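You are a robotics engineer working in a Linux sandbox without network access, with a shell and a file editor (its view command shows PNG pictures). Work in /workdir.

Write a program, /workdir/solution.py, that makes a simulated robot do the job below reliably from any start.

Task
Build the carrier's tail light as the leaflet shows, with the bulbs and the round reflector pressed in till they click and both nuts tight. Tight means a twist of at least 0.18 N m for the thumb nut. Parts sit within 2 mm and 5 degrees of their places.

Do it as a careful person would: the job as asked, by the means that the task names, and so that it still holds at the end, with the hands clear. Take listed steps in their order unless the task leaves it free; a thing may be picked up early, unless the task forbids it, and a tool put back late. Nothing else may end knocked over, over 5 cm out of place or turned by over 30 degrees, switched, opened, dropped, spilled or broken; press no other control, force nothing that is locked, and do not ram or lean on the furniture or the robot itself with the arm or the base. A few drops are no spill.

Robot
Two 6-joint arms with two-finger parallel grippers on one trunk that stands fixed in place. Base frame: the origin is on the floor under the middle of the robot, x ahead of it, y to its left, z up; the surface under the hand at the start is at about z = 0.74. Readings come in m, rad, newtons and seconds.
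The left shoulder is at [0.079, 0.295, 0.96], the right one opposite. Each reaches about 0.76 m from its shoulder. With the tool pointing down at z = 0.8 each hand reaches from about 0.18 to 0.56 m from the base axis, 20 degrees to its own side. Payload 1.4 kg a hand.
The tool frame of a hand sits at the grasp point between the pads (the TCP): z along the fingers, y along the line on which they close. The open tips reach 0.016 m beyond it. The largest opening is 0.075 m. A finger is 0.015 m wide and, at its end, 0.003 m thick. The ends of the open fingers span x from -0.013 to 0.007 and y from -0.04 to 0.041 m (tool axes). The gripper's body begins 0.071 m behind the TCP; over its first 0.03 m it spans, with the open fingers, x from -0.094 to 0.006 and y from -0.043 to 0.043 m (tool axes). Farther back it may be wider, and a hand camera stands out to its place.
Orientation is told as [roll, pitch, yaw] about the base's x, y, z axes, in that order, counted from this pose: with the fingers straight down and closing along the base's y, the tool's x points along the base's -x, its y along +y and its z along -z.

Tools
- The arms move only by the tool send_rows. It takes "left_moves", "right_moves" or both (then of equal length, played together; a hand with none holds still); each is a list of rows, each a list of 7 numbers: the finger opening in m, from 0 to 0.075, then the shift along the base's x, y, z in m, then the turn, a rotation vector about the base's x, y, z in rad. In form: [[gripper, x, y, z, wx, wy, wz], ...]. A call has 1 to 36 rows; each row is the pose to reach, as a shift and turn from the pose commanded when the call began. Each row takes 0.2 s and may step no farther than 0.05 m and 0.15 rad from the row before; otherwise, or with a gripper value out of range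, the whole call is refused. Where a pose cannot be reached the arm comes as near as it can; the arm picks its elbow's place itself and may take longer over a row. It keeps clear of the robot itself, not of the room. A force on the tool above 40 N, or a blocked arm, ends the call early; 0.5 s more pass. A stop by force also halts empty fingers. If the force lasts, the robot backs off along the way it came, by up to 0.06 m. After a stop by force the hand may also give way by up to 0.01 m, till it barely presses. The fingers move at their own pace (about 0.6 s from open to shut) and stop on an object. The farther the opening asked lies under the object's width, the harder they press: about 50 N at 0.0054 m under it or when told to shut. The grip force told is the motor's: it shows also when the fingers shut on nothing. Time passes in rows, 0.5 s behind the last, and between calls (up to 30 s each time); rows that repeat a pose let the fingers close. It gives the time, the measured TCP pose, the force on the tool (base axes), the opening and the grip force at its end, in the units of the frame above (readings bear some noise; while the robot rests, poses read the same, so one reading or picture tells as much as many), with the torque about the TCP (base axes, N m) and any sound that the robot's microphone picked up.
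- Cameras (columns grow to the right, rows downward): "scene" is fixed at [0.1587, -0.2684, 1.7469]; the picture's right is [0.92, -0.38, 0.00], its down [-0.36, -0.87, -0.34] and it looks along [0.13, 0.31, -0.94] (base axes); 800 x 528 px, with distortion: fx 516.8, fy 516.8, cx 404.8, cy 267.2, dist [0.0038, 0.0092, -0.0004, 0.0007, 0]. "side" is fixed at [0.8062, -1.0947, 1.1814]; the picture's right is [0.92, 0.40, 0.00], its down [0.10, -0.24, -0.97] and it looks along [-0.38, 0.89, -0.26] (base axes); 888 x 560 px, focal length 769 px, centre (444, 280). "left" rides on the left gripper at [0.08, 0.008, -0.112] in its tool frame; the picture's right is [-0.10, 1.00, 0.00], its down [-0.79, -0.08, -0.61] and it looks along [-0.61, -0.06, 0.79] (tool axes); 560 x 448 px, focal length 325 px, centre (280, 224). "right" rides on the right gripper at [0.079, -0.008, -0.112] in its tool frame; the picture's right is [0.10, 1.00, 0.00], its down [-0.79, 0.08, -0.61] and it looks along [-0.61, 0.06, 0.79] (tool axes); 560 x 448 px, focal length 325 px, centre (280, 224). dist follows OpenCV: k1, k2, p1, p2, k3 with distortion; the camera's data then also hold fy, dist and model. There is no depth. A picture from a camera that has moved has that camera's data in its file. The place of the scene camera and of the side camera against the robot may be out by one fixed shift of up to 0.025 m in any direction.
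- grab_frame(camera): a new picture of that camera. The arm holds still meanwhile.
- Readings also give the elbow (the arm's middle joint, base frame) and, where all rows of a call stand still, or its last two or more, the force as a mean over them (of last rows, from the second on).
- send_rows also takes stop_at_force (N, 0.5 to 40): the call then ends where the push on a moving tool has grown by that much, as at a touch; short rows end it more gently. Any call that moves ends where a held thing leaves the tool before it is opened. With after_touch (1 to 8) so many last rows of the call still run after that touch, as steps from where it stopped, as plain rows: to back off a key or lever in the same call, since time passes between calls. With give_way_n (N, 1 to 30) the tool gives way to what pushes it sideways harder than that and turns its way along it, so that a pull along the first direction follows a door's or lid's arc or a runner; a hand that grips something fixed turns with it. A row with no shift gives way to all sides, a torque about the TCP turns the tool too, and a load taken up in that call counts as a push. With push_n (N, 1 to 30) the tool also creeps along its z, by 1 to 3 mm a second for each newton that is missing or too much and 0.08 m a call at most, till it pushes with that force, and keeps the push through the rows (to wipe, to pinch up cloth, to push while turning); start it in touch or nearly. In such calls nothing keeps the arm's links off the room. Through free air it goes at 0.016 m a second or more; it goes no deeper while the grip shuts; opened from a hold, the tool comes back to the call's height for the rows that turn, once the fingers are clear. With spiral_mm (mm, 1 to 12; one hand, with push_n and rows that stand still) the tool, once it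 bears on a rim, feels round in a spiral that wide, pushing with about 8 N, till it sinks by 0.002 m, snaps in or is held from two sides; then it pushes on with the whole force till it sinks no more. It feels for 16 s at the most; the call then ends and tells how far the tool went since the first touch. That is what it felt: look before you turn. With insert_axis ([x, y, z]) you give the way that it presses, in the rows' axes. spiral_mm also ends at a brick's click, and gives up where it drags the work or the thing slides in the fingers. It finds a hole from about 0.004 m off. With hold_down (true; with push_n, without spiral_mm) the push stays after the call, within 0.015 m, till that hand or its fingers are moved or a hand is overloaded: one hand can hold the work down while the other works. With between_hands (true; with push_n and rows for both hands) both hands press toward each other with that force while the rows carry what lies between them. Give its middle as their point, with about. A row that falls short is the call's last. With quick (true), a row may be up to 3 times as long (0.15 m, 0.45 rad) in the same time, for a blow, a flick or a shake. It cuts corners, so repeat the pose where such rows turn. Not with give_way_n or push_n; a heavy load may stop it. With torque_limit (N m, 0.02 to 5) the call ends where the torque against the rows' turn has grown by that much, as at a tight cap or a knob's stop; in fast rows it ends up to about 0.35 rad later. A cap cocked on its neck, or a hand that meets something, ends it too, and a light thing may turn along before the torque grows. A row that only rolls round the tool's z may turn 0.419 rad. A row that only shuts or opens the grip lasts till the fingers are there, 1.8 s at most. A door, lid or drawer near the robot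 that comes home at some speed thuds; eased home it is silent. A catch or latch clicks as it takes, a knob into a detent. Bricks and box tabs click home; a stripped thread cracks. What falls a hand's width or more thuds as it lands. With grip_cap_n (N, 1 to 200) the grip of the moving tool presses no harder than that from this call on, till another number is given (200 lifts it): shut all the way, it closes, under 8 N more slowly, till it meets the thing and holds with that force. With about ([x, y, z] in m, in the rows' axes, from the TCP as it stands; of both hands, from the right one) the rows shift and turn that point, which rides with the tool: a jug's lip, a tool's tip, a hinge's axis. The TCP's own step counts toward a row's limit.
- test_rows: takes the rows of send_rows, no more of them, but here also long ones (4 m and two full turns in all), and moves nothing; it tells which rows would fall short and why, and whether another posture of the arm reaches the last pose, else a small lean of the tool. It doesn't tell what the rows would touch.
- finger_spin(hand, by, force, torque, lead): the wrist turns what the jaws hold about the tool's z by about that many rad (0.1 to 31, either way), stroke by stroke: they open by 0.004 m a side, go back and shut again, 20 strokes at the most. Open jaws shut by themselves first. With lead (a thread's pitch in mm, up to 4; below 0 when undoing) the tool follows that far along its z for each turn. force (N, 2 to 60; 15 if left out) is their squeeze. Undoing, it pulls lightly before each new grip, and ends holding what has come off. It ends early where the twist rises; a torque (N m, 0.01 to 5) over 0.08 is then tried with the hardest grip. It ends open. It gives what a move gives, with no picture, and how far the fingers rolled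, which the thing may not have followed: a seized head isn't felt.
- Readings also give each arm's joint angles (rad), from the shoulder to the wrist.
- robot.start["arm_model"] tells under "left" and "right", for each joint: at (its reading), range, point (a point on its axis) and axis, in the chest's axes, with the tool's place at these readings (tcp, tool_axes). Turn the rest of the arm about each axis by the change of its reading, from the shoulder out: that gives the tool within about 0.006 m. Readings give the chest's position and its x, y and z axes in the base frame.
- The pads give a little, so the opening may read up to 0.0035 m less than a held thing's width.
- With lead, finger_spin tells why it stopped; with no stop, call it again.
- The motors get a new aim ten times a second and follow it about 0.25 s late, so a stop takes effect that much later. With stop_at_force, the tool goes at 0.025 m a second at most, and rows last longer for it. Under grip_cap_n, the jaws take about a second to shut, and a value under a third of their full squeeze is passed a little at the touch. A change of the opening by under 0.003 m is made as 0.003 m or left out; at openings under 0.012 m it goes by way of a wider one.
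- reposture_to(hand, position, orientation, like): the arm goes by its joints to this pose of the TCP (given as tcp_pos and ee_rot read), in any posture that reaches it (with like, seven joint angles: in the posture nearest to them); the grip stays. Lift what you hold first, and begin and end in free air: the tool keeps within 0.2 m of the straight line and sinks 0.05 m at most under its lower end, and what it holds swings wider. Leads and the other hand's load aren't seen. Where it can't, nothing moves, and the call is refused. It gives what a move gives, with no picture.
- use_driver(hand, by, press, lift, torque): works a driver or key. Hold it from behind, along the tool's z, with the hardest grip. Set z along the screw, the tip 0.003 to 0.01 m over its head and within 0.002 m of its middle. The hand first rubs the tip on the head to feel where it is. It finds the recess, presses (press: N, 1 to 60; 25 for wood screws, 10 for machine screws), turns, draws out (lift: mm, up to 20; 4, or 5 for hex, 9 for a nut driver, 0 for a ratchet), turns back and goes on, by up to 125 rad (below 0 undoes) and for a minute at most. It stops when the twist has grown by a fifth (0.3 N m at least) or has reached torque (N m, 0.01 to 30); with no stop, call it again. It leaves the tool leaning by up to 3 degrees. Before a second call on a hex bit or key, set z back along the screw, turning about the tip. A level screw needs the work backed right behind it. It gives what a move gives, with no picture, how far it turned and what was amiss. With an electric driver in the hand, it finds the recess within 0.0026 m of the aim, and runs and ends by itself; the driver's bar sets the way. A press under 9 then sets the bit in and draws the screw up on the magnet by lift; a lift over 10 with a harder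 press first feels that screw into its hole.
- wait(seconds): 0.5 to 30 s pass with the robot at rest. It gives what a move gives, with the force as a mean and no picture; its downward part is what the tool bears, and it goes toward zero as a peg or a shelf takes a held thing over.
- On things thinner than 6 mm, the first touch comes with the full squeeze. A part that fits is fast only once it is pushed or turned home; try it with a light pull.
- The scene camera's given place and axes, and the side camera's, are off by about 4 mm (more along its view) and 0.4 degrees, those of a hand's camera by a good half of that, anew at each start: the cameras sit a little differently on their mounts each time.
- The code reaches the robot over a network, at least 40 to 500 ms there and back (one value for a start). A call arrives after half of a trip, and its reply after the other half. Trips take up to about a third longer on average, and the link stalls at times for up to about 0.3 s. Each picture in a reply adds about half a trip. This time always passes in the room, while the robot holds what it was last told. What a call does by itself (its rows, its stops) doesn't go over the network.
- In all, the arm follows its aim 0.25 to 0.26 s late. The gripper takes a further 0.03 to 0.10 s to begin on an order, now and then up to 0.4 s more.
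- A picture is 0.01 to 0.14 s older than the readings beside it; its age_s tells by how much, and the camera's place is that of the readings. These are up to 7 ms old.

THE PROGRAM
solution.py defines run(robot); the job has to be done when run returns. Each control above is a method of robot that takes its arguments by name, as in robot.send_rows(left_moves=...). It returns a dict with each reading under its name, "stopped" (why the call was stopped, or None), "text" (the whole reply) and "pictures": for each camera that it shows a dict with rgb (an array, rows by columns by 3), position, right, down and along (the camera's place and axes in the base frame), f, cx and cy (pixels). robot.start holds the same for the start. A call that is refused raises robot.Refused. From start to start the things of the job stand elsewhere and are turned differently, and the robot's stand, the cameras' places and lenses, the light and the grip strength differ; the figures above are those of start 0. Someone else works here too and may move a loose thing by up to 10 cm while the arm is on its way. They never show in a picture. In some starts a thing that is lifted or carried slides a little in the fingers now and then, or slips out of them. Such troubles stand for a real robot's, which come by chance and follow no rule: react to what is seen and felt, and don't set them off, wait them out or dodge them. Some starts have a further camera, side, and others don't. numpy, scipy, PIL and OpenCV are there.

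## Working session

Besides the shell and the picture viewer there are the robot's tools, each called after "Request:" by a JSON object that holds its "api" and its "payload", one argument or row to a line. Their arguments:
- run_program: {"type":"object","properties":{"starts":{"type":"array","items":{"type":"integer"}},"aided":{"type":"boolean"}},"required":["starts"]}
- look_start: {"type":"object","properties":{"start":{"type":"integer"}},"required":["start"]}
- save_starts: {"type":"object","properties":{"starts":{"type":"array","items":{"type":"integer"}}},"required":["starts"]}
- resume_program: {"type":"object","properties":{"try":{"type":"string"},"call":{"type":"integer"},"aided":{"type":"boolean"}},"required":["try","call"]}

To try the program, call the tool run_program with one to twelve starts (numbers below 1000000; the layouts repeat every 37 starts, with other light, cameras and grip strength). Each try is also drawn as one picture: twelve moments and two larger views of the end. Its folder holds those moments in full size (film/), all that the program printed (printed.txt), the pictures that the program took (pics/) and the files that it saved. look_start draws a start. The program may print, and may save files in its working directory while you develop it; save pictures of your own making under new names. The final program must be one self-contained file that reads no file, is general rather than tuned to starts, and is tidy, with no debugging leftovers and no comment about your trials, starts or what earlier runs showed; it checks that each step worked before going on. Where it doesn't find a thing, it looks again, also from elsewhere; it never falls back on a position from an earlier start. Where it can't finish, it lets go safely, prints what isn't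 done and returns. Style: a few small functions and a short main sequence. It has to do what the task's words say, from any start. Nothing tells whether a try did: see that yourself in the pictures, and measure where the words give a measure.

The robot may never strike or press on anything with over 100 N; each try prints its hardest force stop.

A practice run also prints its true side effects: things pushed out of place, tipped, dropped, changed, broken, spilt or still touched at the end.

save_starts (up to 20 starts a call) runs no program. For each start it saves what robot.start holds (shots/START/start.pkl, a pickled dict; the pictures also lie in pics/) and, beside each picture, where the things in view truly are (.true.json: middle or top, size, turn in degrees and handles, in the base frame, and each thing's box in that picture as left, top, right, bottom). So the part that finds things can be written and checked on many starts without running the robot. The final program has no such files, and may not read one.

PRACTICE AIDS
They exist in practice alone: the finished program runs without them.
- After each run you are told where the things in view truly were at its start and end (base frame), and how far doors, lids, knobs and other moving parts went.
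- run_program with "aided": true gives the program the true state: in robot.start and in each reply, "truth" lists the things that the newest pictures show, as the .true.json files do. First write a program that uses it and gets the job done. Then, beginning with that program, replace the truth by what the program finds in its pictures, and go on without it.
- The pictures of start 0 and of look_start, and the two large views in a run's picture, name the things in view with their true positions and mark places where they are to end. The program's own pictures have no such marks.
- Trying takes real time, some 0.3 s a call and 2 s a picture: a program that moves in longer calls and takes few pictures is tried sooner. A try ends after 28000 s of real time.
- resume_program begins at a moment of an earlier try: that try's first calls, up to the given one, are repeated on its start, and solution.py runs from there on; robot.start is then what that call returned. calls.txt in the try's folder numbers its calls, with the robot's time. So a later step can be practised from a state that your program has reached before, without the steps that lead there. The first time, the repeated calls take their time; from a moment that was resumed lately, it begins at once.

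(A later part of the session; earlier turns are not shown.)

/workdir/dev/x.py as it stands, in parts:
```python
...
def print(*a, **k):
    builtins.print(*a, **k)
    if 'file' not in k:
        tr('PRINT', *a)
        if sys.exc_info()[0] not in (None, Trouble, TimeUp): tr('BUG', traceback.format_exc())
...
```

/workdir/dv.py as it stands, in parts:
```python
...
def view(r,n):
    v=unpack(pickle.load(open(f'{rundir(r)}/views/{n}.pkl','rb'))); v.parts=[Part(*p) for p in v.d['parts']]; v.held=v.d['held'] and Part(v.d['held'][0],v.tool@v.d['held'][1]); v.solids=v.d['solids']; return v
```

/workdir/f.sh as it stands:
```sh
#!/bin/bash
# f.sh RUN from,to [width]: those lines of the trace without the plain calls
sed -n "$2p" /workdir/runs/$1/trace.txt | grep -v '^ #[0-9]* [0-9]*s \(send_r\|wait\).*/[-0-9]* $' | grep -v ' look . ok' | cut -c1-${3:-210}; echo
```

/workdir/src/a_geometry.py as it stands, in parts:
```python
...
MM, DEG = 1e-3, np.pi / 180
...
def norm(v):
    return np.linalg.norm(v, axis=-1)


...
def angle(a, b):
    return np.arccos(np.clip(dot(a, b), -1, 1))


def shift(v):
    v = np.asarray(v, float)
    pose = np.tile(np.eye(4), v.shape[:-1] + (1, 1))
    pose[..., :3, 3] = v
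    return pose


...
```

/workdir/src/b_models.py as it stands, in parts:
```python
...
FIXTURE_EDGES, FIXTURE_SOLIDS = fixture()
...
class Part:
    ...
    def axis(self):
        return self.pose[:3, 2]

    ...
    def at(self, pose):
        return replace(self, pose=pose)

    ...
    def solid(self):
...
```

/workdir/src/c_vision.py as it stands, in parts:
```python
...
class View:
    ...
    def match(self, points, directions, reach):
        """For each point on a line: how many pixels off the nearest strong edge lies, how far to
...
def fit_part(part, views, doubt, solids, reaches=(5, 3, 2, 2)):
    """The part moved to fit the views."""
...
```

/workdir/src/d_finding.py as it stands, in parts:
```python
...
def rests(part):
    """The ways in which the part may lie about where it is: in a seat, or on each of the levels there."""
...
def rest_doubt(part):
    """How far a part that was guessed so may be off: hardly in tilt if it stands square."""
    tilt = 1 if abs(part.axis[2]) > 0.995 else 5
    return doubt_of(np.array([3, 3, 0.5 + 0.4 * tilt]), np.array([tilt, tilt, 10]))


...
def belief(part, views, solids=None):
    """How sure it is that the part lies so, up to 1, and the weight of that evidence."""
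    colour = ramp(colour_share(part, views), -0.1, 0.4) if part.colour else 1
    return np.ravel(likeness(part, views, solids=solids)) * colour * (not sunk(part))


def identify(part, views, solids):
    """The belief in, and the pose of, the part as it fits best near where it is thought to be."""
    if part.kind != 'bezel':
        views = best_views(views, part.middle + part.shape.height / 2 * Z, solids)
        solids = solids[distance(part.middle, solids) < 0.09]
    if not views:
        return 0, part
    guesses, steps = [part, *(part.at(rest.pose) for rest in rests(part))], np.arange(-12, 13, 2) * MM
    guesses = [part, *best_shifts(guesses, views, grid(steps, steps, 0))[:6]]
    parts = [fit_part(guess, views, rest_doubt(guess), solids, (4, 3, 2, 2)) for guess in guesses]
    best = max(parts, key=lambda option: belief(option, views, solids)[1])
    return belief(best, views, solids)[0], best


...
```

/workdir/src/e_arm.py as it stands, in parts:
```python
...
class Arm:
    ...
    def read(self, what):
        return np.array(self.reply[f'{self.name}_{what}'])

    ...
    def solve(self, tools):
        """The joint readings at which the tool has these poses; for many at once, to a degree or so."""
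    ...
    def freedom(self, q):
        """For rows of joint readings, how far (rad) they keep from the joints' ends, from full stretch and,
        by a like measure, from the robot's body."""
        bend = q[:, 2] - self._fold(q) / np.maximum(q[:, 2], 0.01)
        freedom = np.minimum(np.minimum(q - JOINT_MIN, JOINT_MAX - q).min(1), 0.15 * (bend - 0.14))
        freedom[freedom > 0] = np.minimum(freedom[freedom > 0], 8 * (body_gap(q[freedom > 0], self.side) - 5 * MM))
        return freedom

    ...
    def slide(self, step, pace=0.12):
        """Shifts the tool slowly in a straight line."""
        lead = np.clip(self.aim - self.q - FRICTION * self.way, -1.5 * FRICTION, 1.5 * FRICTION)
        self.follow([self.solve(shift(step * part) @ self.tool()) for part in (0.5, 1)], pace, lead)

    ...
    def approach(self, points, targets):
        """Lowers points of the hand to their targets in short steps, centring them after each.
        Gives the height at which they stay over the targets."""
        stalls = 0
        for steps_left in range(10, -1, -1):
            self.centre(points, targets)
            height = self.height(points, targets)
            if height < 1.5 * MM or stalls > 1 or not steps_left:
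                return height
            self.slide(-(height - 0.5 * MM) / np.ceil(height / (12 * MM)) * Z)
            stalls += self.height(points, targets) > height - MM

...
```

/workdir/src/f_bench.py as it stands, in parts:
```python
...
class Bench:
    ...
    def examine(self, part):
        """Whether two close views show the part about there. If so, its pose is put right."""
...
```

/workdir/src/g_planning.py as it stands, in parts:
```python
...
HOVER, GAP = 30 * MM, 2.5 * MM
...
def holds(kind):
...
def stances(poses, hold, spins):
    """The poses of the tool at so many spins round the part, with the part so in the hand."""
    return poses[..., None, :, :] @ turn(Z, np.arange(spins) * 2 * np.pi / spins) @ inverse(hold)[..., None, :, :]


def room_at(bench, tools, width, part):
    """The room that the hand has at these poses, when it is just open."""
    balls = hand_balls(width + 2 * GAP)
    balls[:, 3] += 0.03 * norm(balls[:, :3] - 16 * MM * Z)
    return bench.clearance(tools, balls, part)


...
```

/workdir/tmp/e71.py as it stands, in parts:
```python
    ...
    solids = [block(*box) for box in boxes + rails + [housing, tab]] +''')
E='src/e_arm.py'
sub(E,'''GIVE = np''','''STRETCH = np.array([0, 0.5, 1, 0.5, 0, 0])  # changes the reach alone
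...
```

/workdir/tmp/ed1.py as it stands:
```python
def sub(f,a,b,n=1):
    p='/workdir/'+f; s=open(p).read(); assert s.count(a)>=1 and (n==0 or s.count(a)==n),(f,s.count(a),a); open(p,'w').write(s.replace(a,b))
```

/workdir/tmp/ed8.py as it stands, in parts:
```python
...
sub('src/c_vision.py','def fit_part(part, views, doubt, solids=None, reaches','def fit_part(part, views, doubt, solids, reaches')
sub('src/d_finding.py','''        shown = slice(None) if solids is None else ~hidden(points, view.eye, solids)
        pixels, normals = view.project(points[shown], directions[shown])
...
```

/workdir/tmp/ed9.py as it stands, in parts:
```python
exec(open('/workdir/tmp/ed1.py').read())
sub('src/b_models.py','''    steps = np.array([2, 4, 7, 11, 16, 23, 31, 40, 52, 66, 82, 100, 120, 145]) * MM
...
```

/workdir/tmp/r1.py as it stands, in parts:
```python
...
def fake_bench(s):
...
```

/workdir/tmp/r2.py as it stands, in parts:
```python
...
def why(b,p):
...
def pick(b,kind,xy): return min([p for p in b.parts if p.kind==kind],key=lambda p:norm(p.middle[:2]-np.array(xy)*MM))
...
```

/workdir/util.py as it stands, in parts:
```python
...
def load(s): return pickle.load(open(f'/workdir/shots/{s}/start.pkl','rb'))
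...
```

```bash
cd /workdir && cat > tmp/ex.py <<'EOF'
# regression of examine() on logged views
from dv import *
import re
def cases(pat,kinds=None):
    for d in sorted(glob.glob('/workdir/runs/%s'%pat)):
        run=os.path.basename(d); looks=[]; cks=sorted(glob.glob(d+'/ck/*.pkl'))
        if not cks: continue
        O=pickle.load(open(cks[0],'rb'))[2]['origin']; fresh=False
        for l in open(d+'/trace.txt'):
            if l.startswith('CHECKPOINT'): looks=[]; fresh=True
            elif m:=re.match(r' #(\d+) look',l): looks.append(int(m[1]))
            elif (m:=re.match(r'   (examined|EXAMINE FAILED) (\w+) (\w*) \[(.*?)\]',l)) and fresh:
                fresh=False
                if kinds and m[2] not in kinds or not looks: continue
                V=[view(run,n) for n in looks]; at=np.array(m[4].split(),float)*MM
                P=V[0].parts; p=min([p for p in P if p.kind==m[2] and not p.seated],key=lambda p:norm(p.middle-at))
                T=[dict(t,at=np.array(t['centre'])-O) for t in V[-1].d['truth'] or [] if t['name'].endswith(p.kind)]
                t=min(T,key=lambda t:norm(t['at']-p.middle),default=None)
                yield run,looks,V,p,np.array([*FIXTURE_SOLIDS,*[o.solid() for o in P if o is not p]]),t if t and norm(t['at']-p.middle)<.02 else None
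if sys.argv[0].endswith('ex.py'):
    for run,looks,V,p,S,t in cases(sys.argv[1],['cup']):
        if not p.near_seat or not t: continue
        seat=p.at(next(rests(p)).pose); s,b=identify(p,V,S); f=fit_part(seat,V,rest_doubt(seat),S,(4,3,2,2))
        print(run,looks,'true',t['tilt'],(t['at']*1e3).round(),'best tilt %.0f'%(angle(b.axis,Z)/DEG),belief(b,V,S).round(2).tolist(),'seat fit tilt %.0f'%(angle(f.axis,Z)/DEG),belief(f,V,S).round(2).tolist(),'raw',belief(seat,V,S).round(2).tolist(),'<<<' if abs(angle(b.axis,Z)/DEG-t['tilt'])>5 else '',flush=True)
EOF
./py tmp/ex.py '032_*' > tmp/ex1.txt & ./py tmp/ex.py '029_*' > tmp/ex2.txt; wait; cat tmp/ex1.txt tmp/ex2.txt | sed 's/_start/ /'
```

```text
032 17 [97, 99] true 0 [  0. 113. 780.] best tilt 1 [0.48, 37.42] seat fit tilt 0 [0.49, 38.63] raw [0.43, 30.17] 
032 17 [141, 143] true 0 [  0.  56. 780.] best tilt 0 [0.54, 41.43] seat fit tilt 0 [0.55, 43.33] raw [0.53, 40.57] 
032 17 [188, 190] true 0 [  1.  -1. 780.] best tilt 0 [0.55, 43.19] seat fit tilt 0 [0.55, 43.19] raw [0.38, 22.75] 
032 17 [238, 240] true 0 [  0. -56. 780.] best tilt 0 [0.56, 47.33] seat fit tilt 0 [0.55, 46.86] raw [0.4, 25.8] 
032 17 [288, 290] true 0 [   1. -112.  780.] best tilt 0 [0.52, 41.18] seat fit tilt 0 [0.55, 43.94] raw [0.47, 34.87] 
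032 18 [82, 84] true 0 [  0. 112. 780.] best tilt 0 [0.6, 49.13] seat fit tilt 0 [0.6, 49.13] raw [0.47, 32.93] 
032 18 [122, 124] true 0 [  1.  56. 780.] best tilt 1 [0.56, 44.04] seat fit tilt 0 [0.57, 43.95] raw [0.44, 28.29] 
032 18 [153, 155] true 0 [ -1.   0. 780.] best tilt 2 [0.55, 43.53] seat fit tilt 0 [0.54, 42.8] raw [0.47, 33.18] 
032 18 [195, 197] true 0 [  0. -56. 780.] best tilt 0 [0.46, 36.38] seat fit tilt 0 [0.46, 36.0] raw [0.38, 25.6] 
032 18 [242, 244] true 0 [   0. -112.  780.] best tilt 4 [0.44, 31.1] seat fit tilt 0 [0.45, 32.77] raw [0.38, 23.56] 
032 21 [101, 103] true 0 [ -1. 112. 780.] best tilt 0 [0.6, 51.12] seat fit tilt 0 [0.6, 51.12] raw [0.57, 46.49] 
032 21 [146, 148] true 0 [  0.  56. 780.] best tilt 0 [0.47, 36.38] seat fit tilt 0 [0.47, 36.38] raw [0.45, 33.91] 
032 21 [189, 191] true 0 [  0.   1. 780.] best tilt 1 [0.49, 38.55] seat fit tilt 0 [0.5, 39.54] raw [0.28, 10.95] 
032 21 [248, 250] true 0 [   0. -111.  780.] best tilt 1 [0.59, 46.39] seat fit tilt 0 [0.54, 41.01] raw [0.42, 26.34] 
032 21 [291, 293] true 0 [ -1. -56. 780.] best tilt 0 [0.58, 47.23] seat fit tilt 0 [0.58, 47.23] raw [0.53, 40.55] 
032 22 [79, 81] true 0 [  0.  56. 780.] best tilt 0 [0.63, 54.8] seat fit tilt 0 [0.62, 53.38] raw [0.55, 44.71] 
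032 22 [119, 121] true 0 [  0. 112. 780.] best tilt 0 [0.43, 31.07] seat fit tilt 0 [0.41, 28.83] raw [0.39, 25.47] 
032 22 [178, 180] true 0 [ -1.   0. 780.] best tilt 0 [0.57, 44.96] seat fit tilt 0 [0.57, 44.96] raw [0.47, 32.8] 
032 22 [230, 232] true 0 [ -1. -55. 780.] best tilt 17 [0.49, 36.77] seat fit tilt 0 [0.46, 33.92] raw [0.36, 20.85] <<<
032 22 [276, 278] true 0 [   0. -112.  780.] best tilt 0 [0.54, 42.26] seat fit tilt 0 [0.54, 42.26] raw [0.45, 30.09] 
032 23 [96, 98] true 0 [ -1. 112. 780.] best tilt 0 [0.45, 33.53] seat fit tilt 0 [0.45, 33.53] raw [0.42, 28.75] 
032 23 [141, 143] true 0 [ -1.  56. 780.] best tilt 0 [0.62, 50.32] seat fit tilt 0 [0.63, 51.28] raw [0.36, 19.88] 
032 23 [188, 190] true 0 [  0.   0. 780.] best tilt 1 [0.51, 38.68] seat fit tilt 0 [0.52, 39.99] raw [0.44, 30.35] 
032 23 [237, 239] true 0 [  0. -57. 780.] best tilt 1 [0.52, 39.08] seat fit tilt 0 [0.54, 41.7] raw [0.43, 26.82] 
032 23 [323, 325] true 0 [   0. -112.  780.] best tilt 1 [0.51, 38.66] seat fit tilt 0 [0.5, 37.94] raw [0.41, 26.51] 
032 24 [95, 97] true 0 [   1. -112.  780.] best tilt 0 [0.69, 60.14] seat fit tilt 0 [0.69, 60.14] raw [0.48, 34.5] 
032 24 [145, 147] true 0 [ -0. 112. 780.] best tilt 1 [0.48, 34.37] seat fit tilt 0 [0.48, 33.88] raw [0.43, 27.24] 
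032 24 [192, 194] true 0 [ -0.  56. 780.] best tilt 15 [0.46, 31.67] seat fit tilt 0 [0.42, 29.26] raw [0.43, 30.1] <<<
032 24 [411, 413] true 0 [ -0.   0. 780.] best tilt 2 [0.53, 39.94] seat fit tilt 0 [0.5, 36.77] raw [0.45, 30.24] 
032 24 [456, 458] true 0 [ -0.  56. 780.] best tilt 2 [0.5, 37.11] seat fit tilt 1 [0.5, 37.33] raw [0.42, 27.39] 
032 24 [504, 506] true 0 [ -0. -55. 780.] best tilt 0 [0.51, 40.89] seat fit tilt 0 [0.51, 40.89] raw [0.3, 13.6] 
032 25 [92, 94] true 0 [  1. 112. 780.] best tilt 1 [0.58, 47.8] seat fit tilt 1 [0.52, 39.88] raw [0.43, 28.3] 
032 25 [131, 133] true 0 [ -1.  56. 780.] best tilt 0 [0.48, 37.42] seat fit tilt 0 [0.47, 35.66] raw [0.36, 21.8] 
032 25 [178, 180] true 0 [ -0.  -1. 780.] best tilt 0 [0.6, 48.93] seat fit tilt 0 [0.61, 50.47] raw [0.49, 35.12] 
032 25 [224, 226] true 0 [  -0. -112.  780.] best tilt 0 [0.61, 48.47] seat fit tilt 0 [0.61, 48.47] raw [0.59, 46.84] 
032 25 [273, 275] true 0 [ -0. -57. 780.] best tilt 1 [0.57, 43.65] seat fit tilt 1 [0.57, 43.65] raw [0.43, 27.17] 
032 28 [77, 79] true 0 [  0. 112. 780.] best tilt 16 [0.46, 31.42] seat fit tilt 0 [0.43, 31.06] raw [0.4, 27.06] <<<
032 28 [139, 141] true 0 [  0. 112. 780.] best tilt 0 [0.59, 50.14] seat fit tilt 0 [0.59, 50.14] raw [0.55, 43.84] 
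032 28 [180, 182] true 0 [ -1.  57. 780.] best tilt 15 [0.49, 35.88] seat fit tilt 0 [0.46, 35.04] raw [0.34, 19.2] <<<
032 28 [218, 220] true 0 [  0.   0. 780.] best tilt 13 [0.53, 39.62] seat fit tilt 0 [0.5, 40.0] raw [0.49, 39.21] <<<
032 28 [264, 266] true 0 [  0.   0. 780.] best tilt 0 [0.46, 34.76] seat fit tilt 0 [0.46, 34.76] raw [0.4, 26.87] 
032 28 [298, 300] true 0 [  0. -56. 780.] best tilt 1 [0.55, 42.94] seat fit tilt 1 [0.51, 38.09] raw [0.44, 28.5] 
032 28 [339, 341] true 0 [   0. -113.  780.] best tilt 2 [0.47, 37.02] seat fit tilt 0 [0.46, 34.6] raw [0.41, 28.52] 
032 30 [85, 87] true 0 [  1. 112. 780.] best tilt 1 [0.56, 44.87] seat fit tilt 1 [0.56, 44.87] raw [0.44, 29.23] 
032 30 [128, 130] true 0 [  0.  56. 780.] best tilt 0 [0.49, 37.4] seat fit tilt 0 [0.5, 37.98] raw [0.42, 27.77] 
032 30 [182, 184] true 0 [  0.   0. 780.] best tilt 0 [0.47, 39.21] seat fit tilt 0 [0.47, 39.21] raw [0.45, 35.74] 
032 30 [227, 229] true 0 [  0. -56. 780.] best tilt 0 [0.66, 56.21] seat fit tilt 0 [0.67, 56.51] raw [0.49, 35.89] 
032 53 [93, 95] true 0 [  0. 112. 780.] best tilt 0 [0.58, 46.82] seat fit tilt 0 [0.57, 45.81] raw [0.48, 34.42] 
032 53 [135, 137] true 0 [  -1. -112.  780.] best tilt 0 [0.66, 57.52] seat fit tilt 0 [0.66, 57.52] raw [0.53, 41.67] 
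032 53 [188, 190] true 0 [  0.  55. 780.] best tilt 0 [0.59, 48.26] seat fit tilt 0 [0.59, 48.02] raw [0.49, 36.23] 
032 53 [247, 249] true 0 [  0.  -1. 780.] best tilt 0 [0.47, 39.8] seat fit tilt 0 [0.48, 40.64] raw [0.38, 25.77] 
032 53 [310, 312] true 0 [  0. -57. 780.] best tilt 0 [0.68, 60.62] seat fit tilt 0 [0.68, 58.43] raw [0.36, 19.54] 
029 10 [110, 113] true 0 [  0.  56. 780.] best tilt 0 [0.63, 53.99] seat fit tilt 0 [0.62, 53.95] raw [0.52, 40.65] 
029 10 [155, 157] true 0 [  1. -56. 780.] best tilt 0 [0.59, 48.64] seat fit tilt 0 [0.59, 48.64] raw [0.45, 30.98] 
029 10 [201, 203] true 0 [ -1. 112. 780.] best tilt 0 [0.52, 42.71] seat fit tilt 0 [0.52, 42.13] raw [0.36, 21.57] 
029 10 [233, 235] true 0 [  1.   0. 780.] best tilt 0 [0.5, 36.33] seat fit tilt 0 [0.5, 36.33] raw [0.38, 21.76] 
029 10 [275, 277] true 0 [   1. -112.  780.] best tilt 0 [0.47, 36.03] seat fit tilt 0 [0.47, 35.56] raw [0.42, 28.8] 
029 11 [82, 84] true 0 [  0. 112. 780.] best tilt 0 [0.61, 51.51] seat fit tilt 0 [0.58, 47.3] raw [0.53, 40.75] 
029 11 [127, 129] true 0 [   0. -112.  780.] best tilt 0 [0.64, 52.65] seat fit tilt 0 [0.64, 52.65] raw [0.52, 37.52] 
029 11 [170, 172] true 0 [  0.  56. 780.] best tilt 14 [0.47, 32.5] seat fit tilt 0 [0.45, 33.27] raw [0.4, 26.26] <<<
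029 11 [245, 247] true 0 [  0. -57. 780.] best tilt 1 [0.63, 52.26] seat fit tilt 0 [0.64, 52.0] raw [0.5, 35.67] 
029 11 [309, 311] true 0 [  1.  55. 780.] best tilt 1 [0.56, 44.08] seat fit tilt 0 [0.55, 43.21] raw [0.51, 36.75] 
029 11 [355, 357] true 0 [  1.  -1. 780.] best tilt 1 [0.67, 54.49] seat fit tilt 0 [0.65, 53.05] raw [0.54, 39.73] 
029 12 [83, 85] true 0 [ -0. 112. 780.] best tilt 1 [0.43, 30.23] seat fit tilt 0 [0.43, 31.18] raw [0.43, 31.04] 
029 12 [140, 143] true 0 [ -0.  56. 780.] best tilt 1 [0.59, 47.55] seat fit tilt 1 [0.59, 47.55] raw [0.48, 33.96] 
029 12 [178, 180] true 0 [ -0.   0. 780.] best tilt 0 [0.58, 46.36] seat fit tilt 0 [0.57, 45.04] raw [0.56, 43.92] 
029 12 [215, 217] true 0 [ -0. -55. 780.] best tilt 1 [0.49, 35.47] seat fit tilt 0 [0.45, 29.7] raw [0.43, 28.31] 
029 12 [266, 268] true 0 [  -0. -112.  780.] best tilt 1 [0.61, 51.11] seat fit tilt 0 [0.59, 47.88] raw [0.53, 41.13] 
029 14 [90, 92] true 0 [  0. 112. 780.] best tilt 1 [0.59, 48.85] seat fit tilt 0 [0.6, 50.04] raw [0.51, 38.64] 
029 14 [146, 148] true 0 [ -1.  56. 780.] best tilt 0 [0.65, 55.33] seat fit tilt 0 [0.65, 55.75] raw [0.47, 33.15] 
029 14 [199, 201] true 0 [  0.   0. 780.] best tilt 1 [0.57, 45.26] seat fit tilt 0 [0.57, 44.69] raw [0.51, 37.76] 
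029 14 [256, 258] true 0 [  0. -55. 780.] best tilt 0 [0.48, 39.6] seat fit tilt 0 [0.48, 38.8] raw [0.22, 3.41] 
029 14 [372, 374] true 0 [  -1. -113.  780.] best tilt 1 [0.64, 54.36] seat fit tilt 1 [0.64, 54.36] raw [0.49, 36.21] 
029 7 [88, 90] true 0 [  0. 112. 780.] best tilt 0 [0.43, 30.93] seat fit tilt 0 [0.42, 29.63] raw [0.39, 25.92] 
029 7 [142, 144] true 0 [  0.   0. 780.] best tilt 17 [0.47, 33.53] seat fit tilt 0 [0.47, 36.05] raw [0.43, 30.46] <<<
029 7 [186, 188] true 0 [  0.  56. 780.] best tilt 0 [0.53, 45.37] seat fit tilt 0 [0.53, 45.37] raw [0.47, 37.11] 
029 7 [231, 233] true 0 [  -1. -112.  780.] best tilt 1 [0.55, 46.84] seat fit tilt 0 [0.55, 46.68] raw [0.44, 31.51] 
029 7 [268, 270] true 0 [  0. -56. 780.] best tilt 2 [0.56, 43.49] seat fit tilt 0 [0.55, 41.83] raw [0.43, 27.45] 
029 8 [88, 90] true 0 [  0. 112. 780.] best tilt 17 [0.48, 34.75] seat fit tilt 0 [0.46, 35.14] raw [0.45, 32.79] <<<
029 8 [122, 124] true 10 [  1. 113. 782.] best tilt 1 [0.44, 30.0] seat fit tilt 0 [0.3, 11.96] raw [0.23, 3.78] <<<
029 8 [170, 172] true 9 [  1. 113. 782.] best tilt 1 [0.43, 28.42] seat fit tilt 0 [0.34, 17.99] raw [0.2, 0.49] <<<
029 8 [217, 219] true 0 [  0. 113. 780.] best tilt 0 [0.65, 56.57] seat fit tilt 0 [0.65, 56.57] raw [0.57, 45.91] 
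029 8 [270, 272] true 0 [ -1.  57. 780.] best tilt 1 [0.51, 38.76] seat fit tilt 0 [0.48, 34.38] raw [0.36, 20.26] 
029 8 [330, 332] true 0 [  0.   0. 780.] best tilt 16 [0.47, 31.78] seat fit tilt 0 [0.43, 31.24] raw [0.4, 26.32] <<<
029 8 [379, 381] true 0 [   0. -111.  780.] best tilt 1 [0.6, 46.77] seat fit tilt 0 [0.57, 43.76] raw [0.49, 34.36] 
029 8 [416, 418] true 0 [ -1. -55. 780.] best tilt 0 [0.58, 46.93] seat fit tilt 0 [0.58, 46.93] raw [0.5, 37.93] 
029 9 [110, 112] true 0 [ -0. 111. 780.] best tilt 16 [0.48, 33.83] seat fit tilt 0 [0.44, 31.68] raw [0.34, 18.77] <<<
029 9 [148, 150] true 0 [ -0.  56. 780.] best tilt 1 [0.5, 37.25] seat fit tilt 1 [0.47, 32.93] raw [0.43, 28.75] 
029 9 [202, 204] true 0 [ -0.  -1. 780.] best tilt 0 [0.5, 37.47] seat fit tilt 0 [0.5, 37.47] raw [0.42, 27.44] 
029 9 [278, 280] true 0 [  1. -56. 780.] best tilt 0 [0.41, 29.3] seat fit tilt 0 [0.42, 30.46] raw [0.34, 19.76] 
029 9 [317, 319] true 0 [  -0. -113.  780.] best tilt 0 [0.63, 54.33] seat fit tilt 0 [0.63, 54.33] raw [0.43, 27.91] 
```

```bash
cd /workdir && cat > tmp/ex2.py <<'EOF'
exec(open('tmp/ex.py').read().split("if sys.argv[0]")[0])
import d_finding as D
for run,looks,V,p,S,t in cases(sys.argv[1],sys.argv[2].split(',')):
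    if not t: continue
    R=[]; _b=D.belief
    def bl(part,views,solids=None):
        r=_b(part,views,solids); R.append((angle(part.axis,Z)/DEG,norm(part.middle-t['at'])*1e3,r[0],r[1])); return r
    D.belief=bl; s,b=identify(p,V,S); D.belief=_b; R=np.array(R)
    sq=R[:,0]<3.5; A=R[sq][R[sq,3].argmax()] if sq.any() else np.zeros(4); B=R[~sq][R[~sq,3].argmax()] if (~sq).any() else np.zeros(4)
    print(run.replace('_start',' '),looks[0],p.kind,'seat' if p.near_seat else 'loose',t['tilt'],*['%.2f'%x for x in (*A,*B)],flush=True)
EOF
./py tmp/ex2.py '032_*' cup,bulb,lens > tmp/ex1.txt & ./py tmp/ex2.py '029_*' cup,bulb,lens > tmp/ex2.txt; wait; cat tmp/ex1.txt tmp/ex2.txt | awk '{sq=$10; tl=$14; if (($6<4 && tl>0.85*sq) || ($6>=4 && sq>0.6*tl)) print}'; wc -l tmp/ex1.txt tmp/ex2.txt
```

```text
032 17 97 cup seat 0 1.06 0.88 0.48 37.42 15.95 3.50 0.48 36.02
029 10 155 cup seat 0 0.26 0.50 0.59 48.64 13.35 2.07 0.54 41.41
029 10 581 bulb loose 0 0.43 0.85 0.68 26.15 4.23 0.93 0.65 27.58
029 11 170 cup seat 0 0.19 0.93 0.43 30.57 13.84 2.78 0.47 32.50
029 12 83 cup seat 0 0.83 2.10 0.43 30.23 16.06 2.57 0.41 27.13
029 12 215 cup seat 0 0.87 1.97 0.49 35.47 23.30 1.95 0.41 31.31
029 14 275 cup loose 0 0.40 8.83 0.38 24.40 23.48 8.13 0.38 24.83
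   28 tmp/ex1.txt
  160 tmp/ex2.txt
  188 totalTraceback (most recent call last):
  File "/workdir/tmp/ex2.py", line 3, in <module>
    for run,looks,V,p,S,t in cases(sys.argv[1],sys.argv[2].split(',')):
                             ~~~~~^^^^^^^^^^^^^^^^^^^^^^^^^^^^^^^^^^^^
  File "<string>", line 16, in cases
ValueError: min() iterable argument is empty
Traceback (most recent call last):
  File "/workdir/tmp/ex2.py", line 3, in <module>
    for run,looks,V,p,S,t in cases(sys.argv[1],sys.argv[2].split(',')):
                             ~~~~~^^^^^^^^^^^^^^^^^^^^^^^^^^^^^^^^^^^^
  File "<string>", line 16, in cases
ValueError: min() iterable argument is empty
```

```bash
cd /workdir && sed -i 's/P=V\[0\].parts; p=min(\[p for p in P if p.kind==m\[2\] and not p.seated\],key=lambda p:norm(p.middle-at))/P=V[0].parts; p=min([p for p in P if p.kind==m[2] and not p.seated],key=lambda p:norm(p.middle-at),default=None)\n                if not p or norm(p.middle-at)>.03: continue/' tmp/ex.py; ./py tmp/ex2.py '032_*' cup,bulb,lens > tmp/ex1.txt & ./py tmp/ex2.py '029_*' cup,bulb,lens > tmp/ex2.txt; wait; cat tmp/ex1.txt tmp/ex2.txt | awk '{sq=$10; tl=$14; if (($6<4 && tl>0.9*sq) || ($6>=4 && sq>0.55*tl)) print}'; wc -l tmp/ex1.txt tmp/ex2.txt; echo; cat tmp/ex1.txt tmp/ex2.txt | awk '{if ($10>$14) {t=$7;d=$8} else {t=$11;d=$12}; if (d>2.6 || (t-$6)^2>64) print}'
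```

```text
032 17 97 cup seat 0 1.06 0.88 0.48 37.42 15.95 3.50 0.48 36.02
032 18 242 cup seat 0 0.30 2.76 0.33 16.84 4.45 1.14 0.44 31.10
032 22 83 cup loose 0 0.31 0.51 0.39 24.72 18.34 4.01 0.38 24.99
032 22 230 cup seat 0 0.26 0.74 0.46 33.92 17.34 3.51 0.49 36.77
032 23 192 cup loose 1 0.40 1.72 0.36 23.16 20.46 3.71 0.35 21.61
032 23 942 bulb loose 0 0.45 0.39 0.54 18.51 4.48 1.48 0.53 18.29
032 24 145 cup seat 0 1.02 0.88 0.48 34.37 20.53 3.88 0.44 32.11
032 24 192 cup seat 0 0.33 0.39 0.41 28.06 15.36 2.51 0.46 31.67
032 28 77 cup seat 0 0.83 0.80 0.42 28.97 15.53 2.95 0.46 31.42
032 28 180 cup seat 0 0.17 0.78 0.46 35.04 14.94 2.97 0.49 35.88
032 28 218 cup seat 0 0.28 0.44 0.49 38.18 13.06 3.18 0.53 39.62
032 30 239 cup loose 0 0.84 1.02 0.23 4.05 21.65 7.49 0.25 7.34
032 30 243 cup loose 0 0.17 4.85 0.21 2.27 21.42 6.79 0.23 4.05
032 30 293 cup loose 0 0.55 0.82 0.20 0.22 21.57 6.57 0.23 4.13
032 30 615 cup loose 0 1.64 1.68 0.24 6.70 179.82 8.20 0.24 6.51
029 10 581 bulb loose 0 0.43 0.85 0.68 26.15 4.23 0.93 0.65 27.58
029 11 170 cup seat 0 0.19 0.93 0.43 30.57 13.84 2.78 0.47 32.50
029 14 275 cup loose 0 0.40 8.83 0.38 24.40 23.48 8.13 0.38 24.83
029 7 142 cup seat 0 0.86 1.16 0.44 32.00 17.14 2.98 0.47 33.53
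029 7 146 cup loose 0 0.34 0.22 0.41 27.37 21.23 4.97 0.37 25.67
029 8 88 cup seat 0 1.06 1.23 0.41 27.66 16.93 2.54 0.48 34.75
029 8 122 cup seat 10 1.23 1.20 0.44 30.00 18.64 2.74 0.39 23.10
029 8 170 cup seat 9 0.52 2.31 0.43 28.42 22.87 2.49 0.29 12.98
029 8 330 cup seat 0 0.20 0.49 0.43 31.24 16.07 3.19 0.47 31.78
029 8 927 bulb loose 0 0.69 1.06 0.52 17.85 4.07 0.94 0.57 22.60
029 9 110 cup seat 0 0.72 0.50 0.44 31.72 15.63 2.95 0.48 33.83
  389 tmp/ex1.txt
  298 tmp/ex2.txt
  687 total

032 17 860 bulb seat 0 0.47 2.89 0.50 13.39 92.42 14.49 0.53 4.90
032 22 83 cup loose 0 0.31 0.51 0.39 24.72 18.34 4.01 0.38 24.99
032 22 230 cup seat 0 0.26 0.74 0.46 33.92 17.34 3.51 0.49 36.77
032 22 813 bulb loose 90 0.00 0.00 0.00 0.00 80.47 2.23 0.51 24.77
032 24 192 cup seat 0 0.33 0.39 0.41 28.06 15.36 2.51 0.46 31.67
032 24 318 cup loose 21 0.00 0.00 0.00 0.00 20.51 2.61 0.58 78.79
032 25 228 cup loose 32 0.08 6.93 0.00 0.00 29.61 3.15 0.37 25.01
032 28 77 cup seat 0 0.83 0.80 0.42 28.97 15.53 2.95 0.46 31.42
032 28 180 cup seat 0 0.17 0.78 0.46 35.04 14.94 2.97 0.49 35.88
032 28 218 cup seat 0 0.28 0.44 0.49 38.18 13.06 3.18 0.53 39.62
032 30 239 cup loose 0 0.84 1.02 0.23 4.05 21.65 7.49 0.25 7.34
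032 30 243 cup loose 0 0.17 4.85 0.21 2.27 21.42 6.79 0.23 4.05
032 30 293 cup loose 0 0.55 0.82 0.20 0.22 21.57 6.57 0.23 4.13
032 30 378 cup loose 0 0.20 3.72 0.23 4.91 179.88 8.48 0.22 3.90
032 30 445 cup loose 0 1.17 3.46 0.22 3.18 179.82 8.43 0.17 -4.37
032 30 583 cup loose 0 0.52 4.19 0.25 6.74 21.45 7.55 0.23 3.77
032 30 599 cup loose 0 0.65 3.21 0.23 4.20 21.66 6.50 0.22 3.29
032 53 602 bulb seat 0 0.66 2.67 0.73 20.13 91.40 16.95 0.25 0.81
029 11 170 cup seat 0 0.19 0.93 0.43 30.57 13.84 2.78 0.47 32.50
029 12 309 bulb seat 0 1.15 2.64 0.66 13.72 88.08 14.93 0.56 4.73
029 14 150 cup loose 1 0.27 3.35 0.46 33.96 22.80 3.14 0.35 23.49
029 14 275 cup loose 0 0.40 8.83 0.38 24.40 23.48 8.13 0.38 24.83
029 14 376 bulb loose 0 0.23 2.68 0.76 27.55 93.58 5.56 0.22 1.79
029 7 142 cup seat 0 0.86 1.16 0.44 32.00 17.14 2.98 0.47 33.53
029 8 88 cup seat 0 1.06 1.23 0.41 27.66 16.93 2.54 0.48 34.75
029 8 122 cup seat 10 1.23 1.20 0.44 30.00 18.64 2.74 0.39 23.10
029 8 170 cup seat 9 0.52 2.31 0.43 28.42 22.87 2.49 0.29 12.98
029 8 330 cup seat 0 0.20 0.49 0.43 31.24 16.07 3.19 0.47 31.78
029 8 334 cup loose 0 0.28 3.75 0.37 25.84 24.25 8.17 0.26 8.98
029 9 110 cup seat 0 0.72 0.50 0.44 31.72 15.63 2.95 0.48 33.83
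029 9 647 bulb loose 90 0.00 0.00 0.00 0.00 85.04 2.86 0.40 16.79
029 9 679 bulb loose 90 0.00 0.00 0.00 0.00 89.44 13.19 0.33 10.69
029 9 747 bulb loose 90 0.00 0.00 0.00 0.00 88.64 3.32 0.52 27.52
029 9 754 bulb loose 90 0.00 0.00 0.00 0.00 88.45 2.76 0.50 23.85
```

```bash
cd /workdir && cat > tmp/ed10.py <<'EOF'
exec(open('/workdir/tmp/ed1.py').read())
sub('src/d_finding.py','''    best = max(parts, key=lambda option: belief(option, views, solids)[1])
''','''    best = max(parts, key=lambda option: belief(option, views, solids)[1] * (1.3 if option.axis[2] > 0.997 else 1))
''')
sub('src/e_arm.py','''            if height < 1.5 * MM or stalls > 1 or not steps_left:
                return height
            self.slide(-(height - 0.5 * MM) / np.ceil(height / (12 * MM)) * Z)
''','''            if -3 * MM < height < 1.5 * MM or stalls > 1 or not steps_left:
                return height
            self.slide(-(height - 0.5 * MM) / np.ceil(abs(height) / (12 * MM)) * Z)
''')
EOF
./py tmp/ed10.py; grep -h "out of reach, app" runs/032_*/trace.txt | cut -c1-420; ./f.sh 032_start22 912,990 170; ./f.sh 032_start28 1005,1075 170
```

```text
 #977 1343s send_r r n13 [-144.0 22.0 -101.5]  tcp[198.1 -107.8 858.6] F[-0.2 -0.1  1.1] T0.06 w74.9/0 right hand out of reach, approached as far as the arm can: row 13 (row 13: the arm would meet the robot's body; short by 0.003 m and 0.035 rad)
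 #723 891s send_r l n7 [-27.5 -49.2 -50.3]  tcp[204.0 97.3 811.3] F[ 3.3 -1.  -0.3] T-0.06 w25.9/0 left hand out of reach, approached as far as the arm can: row 6 (row 6: the arm would meet the robot's body; short by 0.003 m and 0.035 rad)
 #729 905s send_r l n7 [-29.7 -51.0 -48.9]  tcp[203.8 98.8 808.8] F[ 0.2 -0.1  0.9] T-0.03 w25.6/0 left hand out of reach, approached as far as the arm can: row 6 (row 6: the arm would meet the robot's body; short by 0.003 m and 0.035 rad)
 #735 919s send_r l n7 [-28.7 -50.4 -48.7]  tcp[203.4 97.1 806.9] F[-0.8  0.4  0. ] T-0.02 w26.2/0 left hand out of reach, approached as far as the arm can: row 7 (row 7: the arm would meet the robot's body; short by 0.012 m and 0.122 rad)
 #789 1214s send_r l n16 [-64.8 -500.1 -187.3]  tcp[196.3 -25.7 807.2] F[ 3.1 -0.7 -1.1] T-0.07 w25.9/0 left hand out of reach, approached as far as the arm can: row 16 (row 16: the arm would meet the robot's body; short by 0.004 m and 0.0 rad)
 #796 1232s send_r r n15 [-64.6 436.5 -193.1]  tcp[196.9 -35.3 832.3] F[-0.9 -0.4  0.3] T0.07 w26.8/0 right hand out of reach, approached as far as the arm can: row 15 (row 15: the arm would meet the robot's body; short by 0.03 m and 0.0 rad)
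CHECKPOINT 717 bulb1 cpu 80
   examined bulb white [-183.2 16.6 757.5] tilt 89 belief 0.42 moved 2.1 ['bulb[-184.0 17.0 759.0] t90 z[0.747, 0.77]']
PLAN bulb[-196.2 29.1 757.3] ax(46.0 -43.9) white -> bulb[-53.1 222.3 758.3] ax(10.0 80.0) left cost 9.5 lean -80 width 19 tool z [-0.23, -0.01, -0.97]
 #723 891s send_r l n7 [-27.5 -49.2 -50.3]  tcp[204.0 97.3 811.3] F[ 3.3 -1.  -0.3] T-0.06 w25.9/0 left hand out of reach, approached as far as the arm can: row 6 (row 6:
PRINT trying again: a pose was out of reach
CHECKPOINT 723 bulb1 cpu 83
   examined bulb white [-183.3 16.6 757.4] tilt 90 belief 0.44 moved 0.1 ['bulb[-184.0 17.0 759.0] t90 z[0.747, 0.77]']
PLAN bulb[-196.3 29.1 757.3] ax(46.2 -43.8) white -> bulb[-53.1 222.3 758.3] ax(10.0 80.0) left cost 9.6 lean -80 width 19 tool z [-0.24, -0.01, -0.97]
 #729 905s send_r l n7 [-29.7 -51.0 -48.9]  tcp[203.8 98.8 808.8] F[ 0.2 -0.1  0.9] T-0.03 w25.6/0 left hand out of reach, approached as far as the arm can: row 6 (row 6:
PRINT trying again: a pose was out of reach
CHECKPOINT 729 bulb1 cpu 87
   examined bulb white [-183.3 16.6 757.5] tilt 90 belief 0.41 moved 0.1 ['bulb[-184.0 17.0 759.0] t90 z[0.747, 0.77]']
PLAN bulb[-196.2 29.1 757.5] ax(46.0 -44.0) white -> bulb[-53.1 222.3 758.3] ax(10.0 80.0) left cost 12.6 lean -80 width 19 tool z [-0.24, -0.0, -0.97]
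 #735 919s send_r l n7 [-28.7 -50.4 -48.7]  tcp[203.4 97.1 806.9] F[-0.8  0.4  0. ] T-0.02 w26.2/0 left hand out of reach, approached as far as the arm can: row 7 (row 7:
PRINT trying again: a pose was out of reach
CHECKPOINT 735 bulb1 cpu 90
   examined bulb white [-183.3 16.5 757.5] tilt 90 belief 0.44 moved 0.1 ['bulb[-184.0 17.0 759.0] t90 z[0.747, 0.77]']
PLAN bulb[-196.2 29.1 757.5] ax(45.7 -44.3) white -> bulb[-53.1 222.3 758.3] ax(10.0 80.0) left cost 15.5 lean -80 width 19 tool z [-0.24, -0.0, -0.97]
   examined lens red [-154.2 83.9 772.8] tilt 0 belief 0.67 moved 0.4 ['lens[-154.0 84.0 773.0] t0 z[0.749, 0.797]']
PLAN lens[-154.2 83.7 748.8] ax(0.0 0.3) red -> lens[-50.0 240.0 749.0] ax(0.0 0.0) left cost 1.6 lean 25 width 45 tool z [-0.32, 0.27, -0.91]
   hover belief lens 0.68 [-154.1 83.9 772.6]
   approached [-156.3 85.8 783.0] miss [-0.6 0.3 -3.1]
   in hand lens[-14.7 -0.7 38.2] ax(24.3 1.0) moved [-0.4 -0.2 -0.5] belief 0.58  mid [-151.7 82.3 802.5] tilt 1 ['lens[-152.0 82.0 803.0] t1 z[0.779, 0.827]']
   in hand lens[-15.0 -0.5 38.5] ax(24.2 1.0) moved [-0.3 0.2 0.2] belief 0.68  mid [-50.1 239.8 782.5] tilt 1 ['lens[-50.0 240.0 783.0] t1 z[0.759, 0.807]']

CHECKPOINT 782 bulb1 cpu 82
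   examined bulb white [-189.2 -94.3 758.4] tilt 89 belief 0.59 moved 0.2 ['bulb[-190.0 -94.0 759.0] t90 z[0.749, 0.768]']
PLAN bulb[-204.6 -85.0 758.2] ax(58.7 -31.3) white -> bulb[-83.1 212.3 758.3] ax(10.0 80.0) left cost 9.0 lean -75 width 19 tool z [-0.3, -0.02, -0.95]
 #789 1214s send_r l n16 [-64.8 -500.1 -187.3]  tcp[196.3 -25.7 807.2] F[ 3.1 -0.7 -1.1] T-0.07 w25.9/0 left hand out of reach, approached as far as the arm can: row 16 (
PRINT trying again: a pose was out of reach
CHECKPOINT 789 bulb1 cpu 85
   examined bulb white [-189.3 -94.4 758.4] tilt 92 belief 0.54 moved 0.1 ['bulb[-190.0 -94.0 759.0] t90 z[0.749, 0.768]']
PLAN bulb[-204.5 -84.7 758.9] ax(57.6 -32.3) white -> bulb[-156.9 -233.8 758.3] ax(70.0 -20.0) right cost 9.0 lean -75 width 19 tool z [-0.33, 0.01, -0.94]
 #796 1232s send_r r n15 [-64.6 436.5 -193.1]  tcp[196.9 -35.3 832.3] F[-0.9 -0.4  0.3] T0.07 w26.8/0 right hand out of reach, approached as far as the arm can: row 15 (r
PRINT trying again: a pose was out of reach
CHECKPOINT 796 bulb1 cpu 88
   examined bulb white [-189.3 -94.1 758.2] tilt 89 belief 0.59 moved 0.4 ['bulb[-190.0 -94.0 759.0] t90 z[0.749, 0.768]']
PLAN bulb[-204.7 -84.8 757.8] ax(59.0 -31.0) white -> bulb[-83.1 212.3 758.3] ax(10.0 80.0) left cost 9.1 lean -75 width 19 tool z [-0.29, -0.02, -0.96]
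   hover belief bulb 0.49 [-189.0 -94.0 758.2]
   approached [-181.5 -98.3 759.1] miss [-0.2 0.2 0.4]
   in hand bulb[26.2 -0.1 18.7] ax(-75.2 0.3) moved [0.8 0.0 -0.2] belief 0.54  mid [-188.0 -95.3 787.7] tilt 90 ['bulb[-188.0 -95.0 787.0] t90 z[0.777, 0.798]']
   in hand bulb[26.3 -0.0 18.8] ax(-74.8 0.2) moved [0.1 0.0 0.0] belief 0.59  mid [-83.6 228.4 770.6] tilt 90 ['bulb[-84.0 228.0 770.0] t91 z[0.758, 0.782]']
   approached [-83.1 212.3 762.3] miss [-0.3 -0.2 -2.7]
   touched down from [-0.3 -0.2 1.3] miss [1.3 0.2 -0.6] 
CHECKPOINT 831 bulb1 cpu 92
```

```bash
cd /workdir && cat > tmp/r3.py <<'EOF'
exec(open('tmp/r2.py').read().split("if sys.argv[0].endswith('r2.py')")[0])
b=fake_bench('032_start30'); p=pick(b,'cup',(251,283)); why(b,p); print(np.array(b.room)*1e3)
ways=holds('cup'); tools=stances(p.pose,ways.poses,36); a=b.arms[0]
for ln in range(0,70,5):
  for sg in (1,-1):
    k=np.flatnonzero(abs(ways.leans/DEG-sg*ln)<1); T=tools[k].reshape(-1,4,4); f=np.minimum(a.freedom(a.solve(T)),a.freedom(a.solve(shift(HOVER*Z)@T))); r=room_at(b,T,ways.widths[0],p); ok=f>0
    print(sg*ln,ok.sum(),'%.1f'%(1e3*np.r_[-.1,r[ok]].max()),'%.3f'%f.max(),end=' | ')
  print()
EOF
./py tmp/r3.py; grep -n "look" runs/032_start30/trace.txt | sed -n 52,62p | cut -c1-100
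```

```text
cup [251. 283. 751.] axis [ 0. -0.  1.] base [-475.   20.    0.] zeros [array([ 47., -27.,   3.]), array([-8.,  7., 29.])]
  near []
  w37 left n 2700 room ok 579 limits ok 1268 free 55 above 54 both 0 best room of free -2.9 best freedom of roomy -0.021
  w37 right n 2700 room ok 579 limits ok 0 free 0 above 0 both 0 best room of free -1000.0 best freedom of roomy -0.021
[[   0.     0.  2000.  2000.     0.     0.   740.     0. ]
 [ 174.   583.5  146.   216.5    0.     0.   782.     0. ]
 [ 180.   605.   120.   195.     0.     0.   880.     0. ]
 [ 202.5 -583.5  177.5  216.5    0.     0.   772.     0. ]
 [ 260.    11.5   75.   210.    63.3    0.   876.  1720. ]
 [-475.    20.   152.   426.     0.     0.   855.     0. ]]
0 0 -100.0 -0.021 | 0 0 -100.0 -0.021 | 
5 0 -100.0 -0.021 | -5 0 -100.0 -0.021 | 
10 0 -100.0 -0.021 | -10 0 -100.0 -0.021 | 
15 0 -100.0 -0.021 | -15 0 -100.0 -0.021 | 
20 0 -100.0 -0.021 | -20 0 -100.0 -0.021 | 
25 0 -100.0 -0.021 | -25 0 -100.0 -0.021 | 
30 0 -100.0 -0.021 | -30 0 -100.0 -0.021 | 
35 0 -100.0 -0.021 | -35 0 -100.0 -0.021 | 
40 0 -100.0 -0.021 | -40 0 -100.0 -0.021 | 
45 0 -100.0 -0.021 | -45 0 -100.0 -0.021 | 
50 12 -2.9 0.051 | -50 0 -100.0 -0.021 | 
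55 18 -14.0 0.084 | -55 0 -100.0 -0.021 | 
60 24 -22.5 0.106 | -60 0 -100.0 -0.021 | 
65 24 -35.8 0.121 | -65 0 -100.0 -0.021 | 
287: #227 look r ok tool [8.5 -65.1 843.7] corr [0.3 -1.1 1.0] n 126 0.80
289: #229 look r ok tool [-19.6 -79.4 831.2] corr [0.0 0.3 0.1] n 103 0.86
296: #234 look l ok tool [163.4 279.0 803.8] corr [-0.1 -0.3 0.4] n 39 0.77
299: #237 look l ok tool [163.9 303.3 801.0] corr [0.1 1.2 0.1] n 43 0.70
305: #239 look l ok tool [163.3 301.9 804.2] corr [-0.5 0.3 -0.4] n 40 0.77
307: #241 look l ok tool [161.6 274.3 804.5] corr [-0.1 0.9 0.5] n 42 0.73
313: #243 look l ok tool [170.7 278.5 814.3] corr [0.4 -1.0 0.5] n 23 0.83
315: #245 look l ok tool [172.2 304.8 812.2] corr [0.7 0.4 0.9] n 28 0.77
319: #247 look l UNLOCATED tool [165.4 289.8 835.0] corr [0.0 0.0 0.0] n 30 0.36
321: #249 look l ok tool [131.8 325.9 865.6] corr [0.2 0.2 -0.0] n 34 0.82
323: #251 look l ok tool [129.3 274.8 911.2] corr [0.1 0.5 -0.9] n 104 0.95
```

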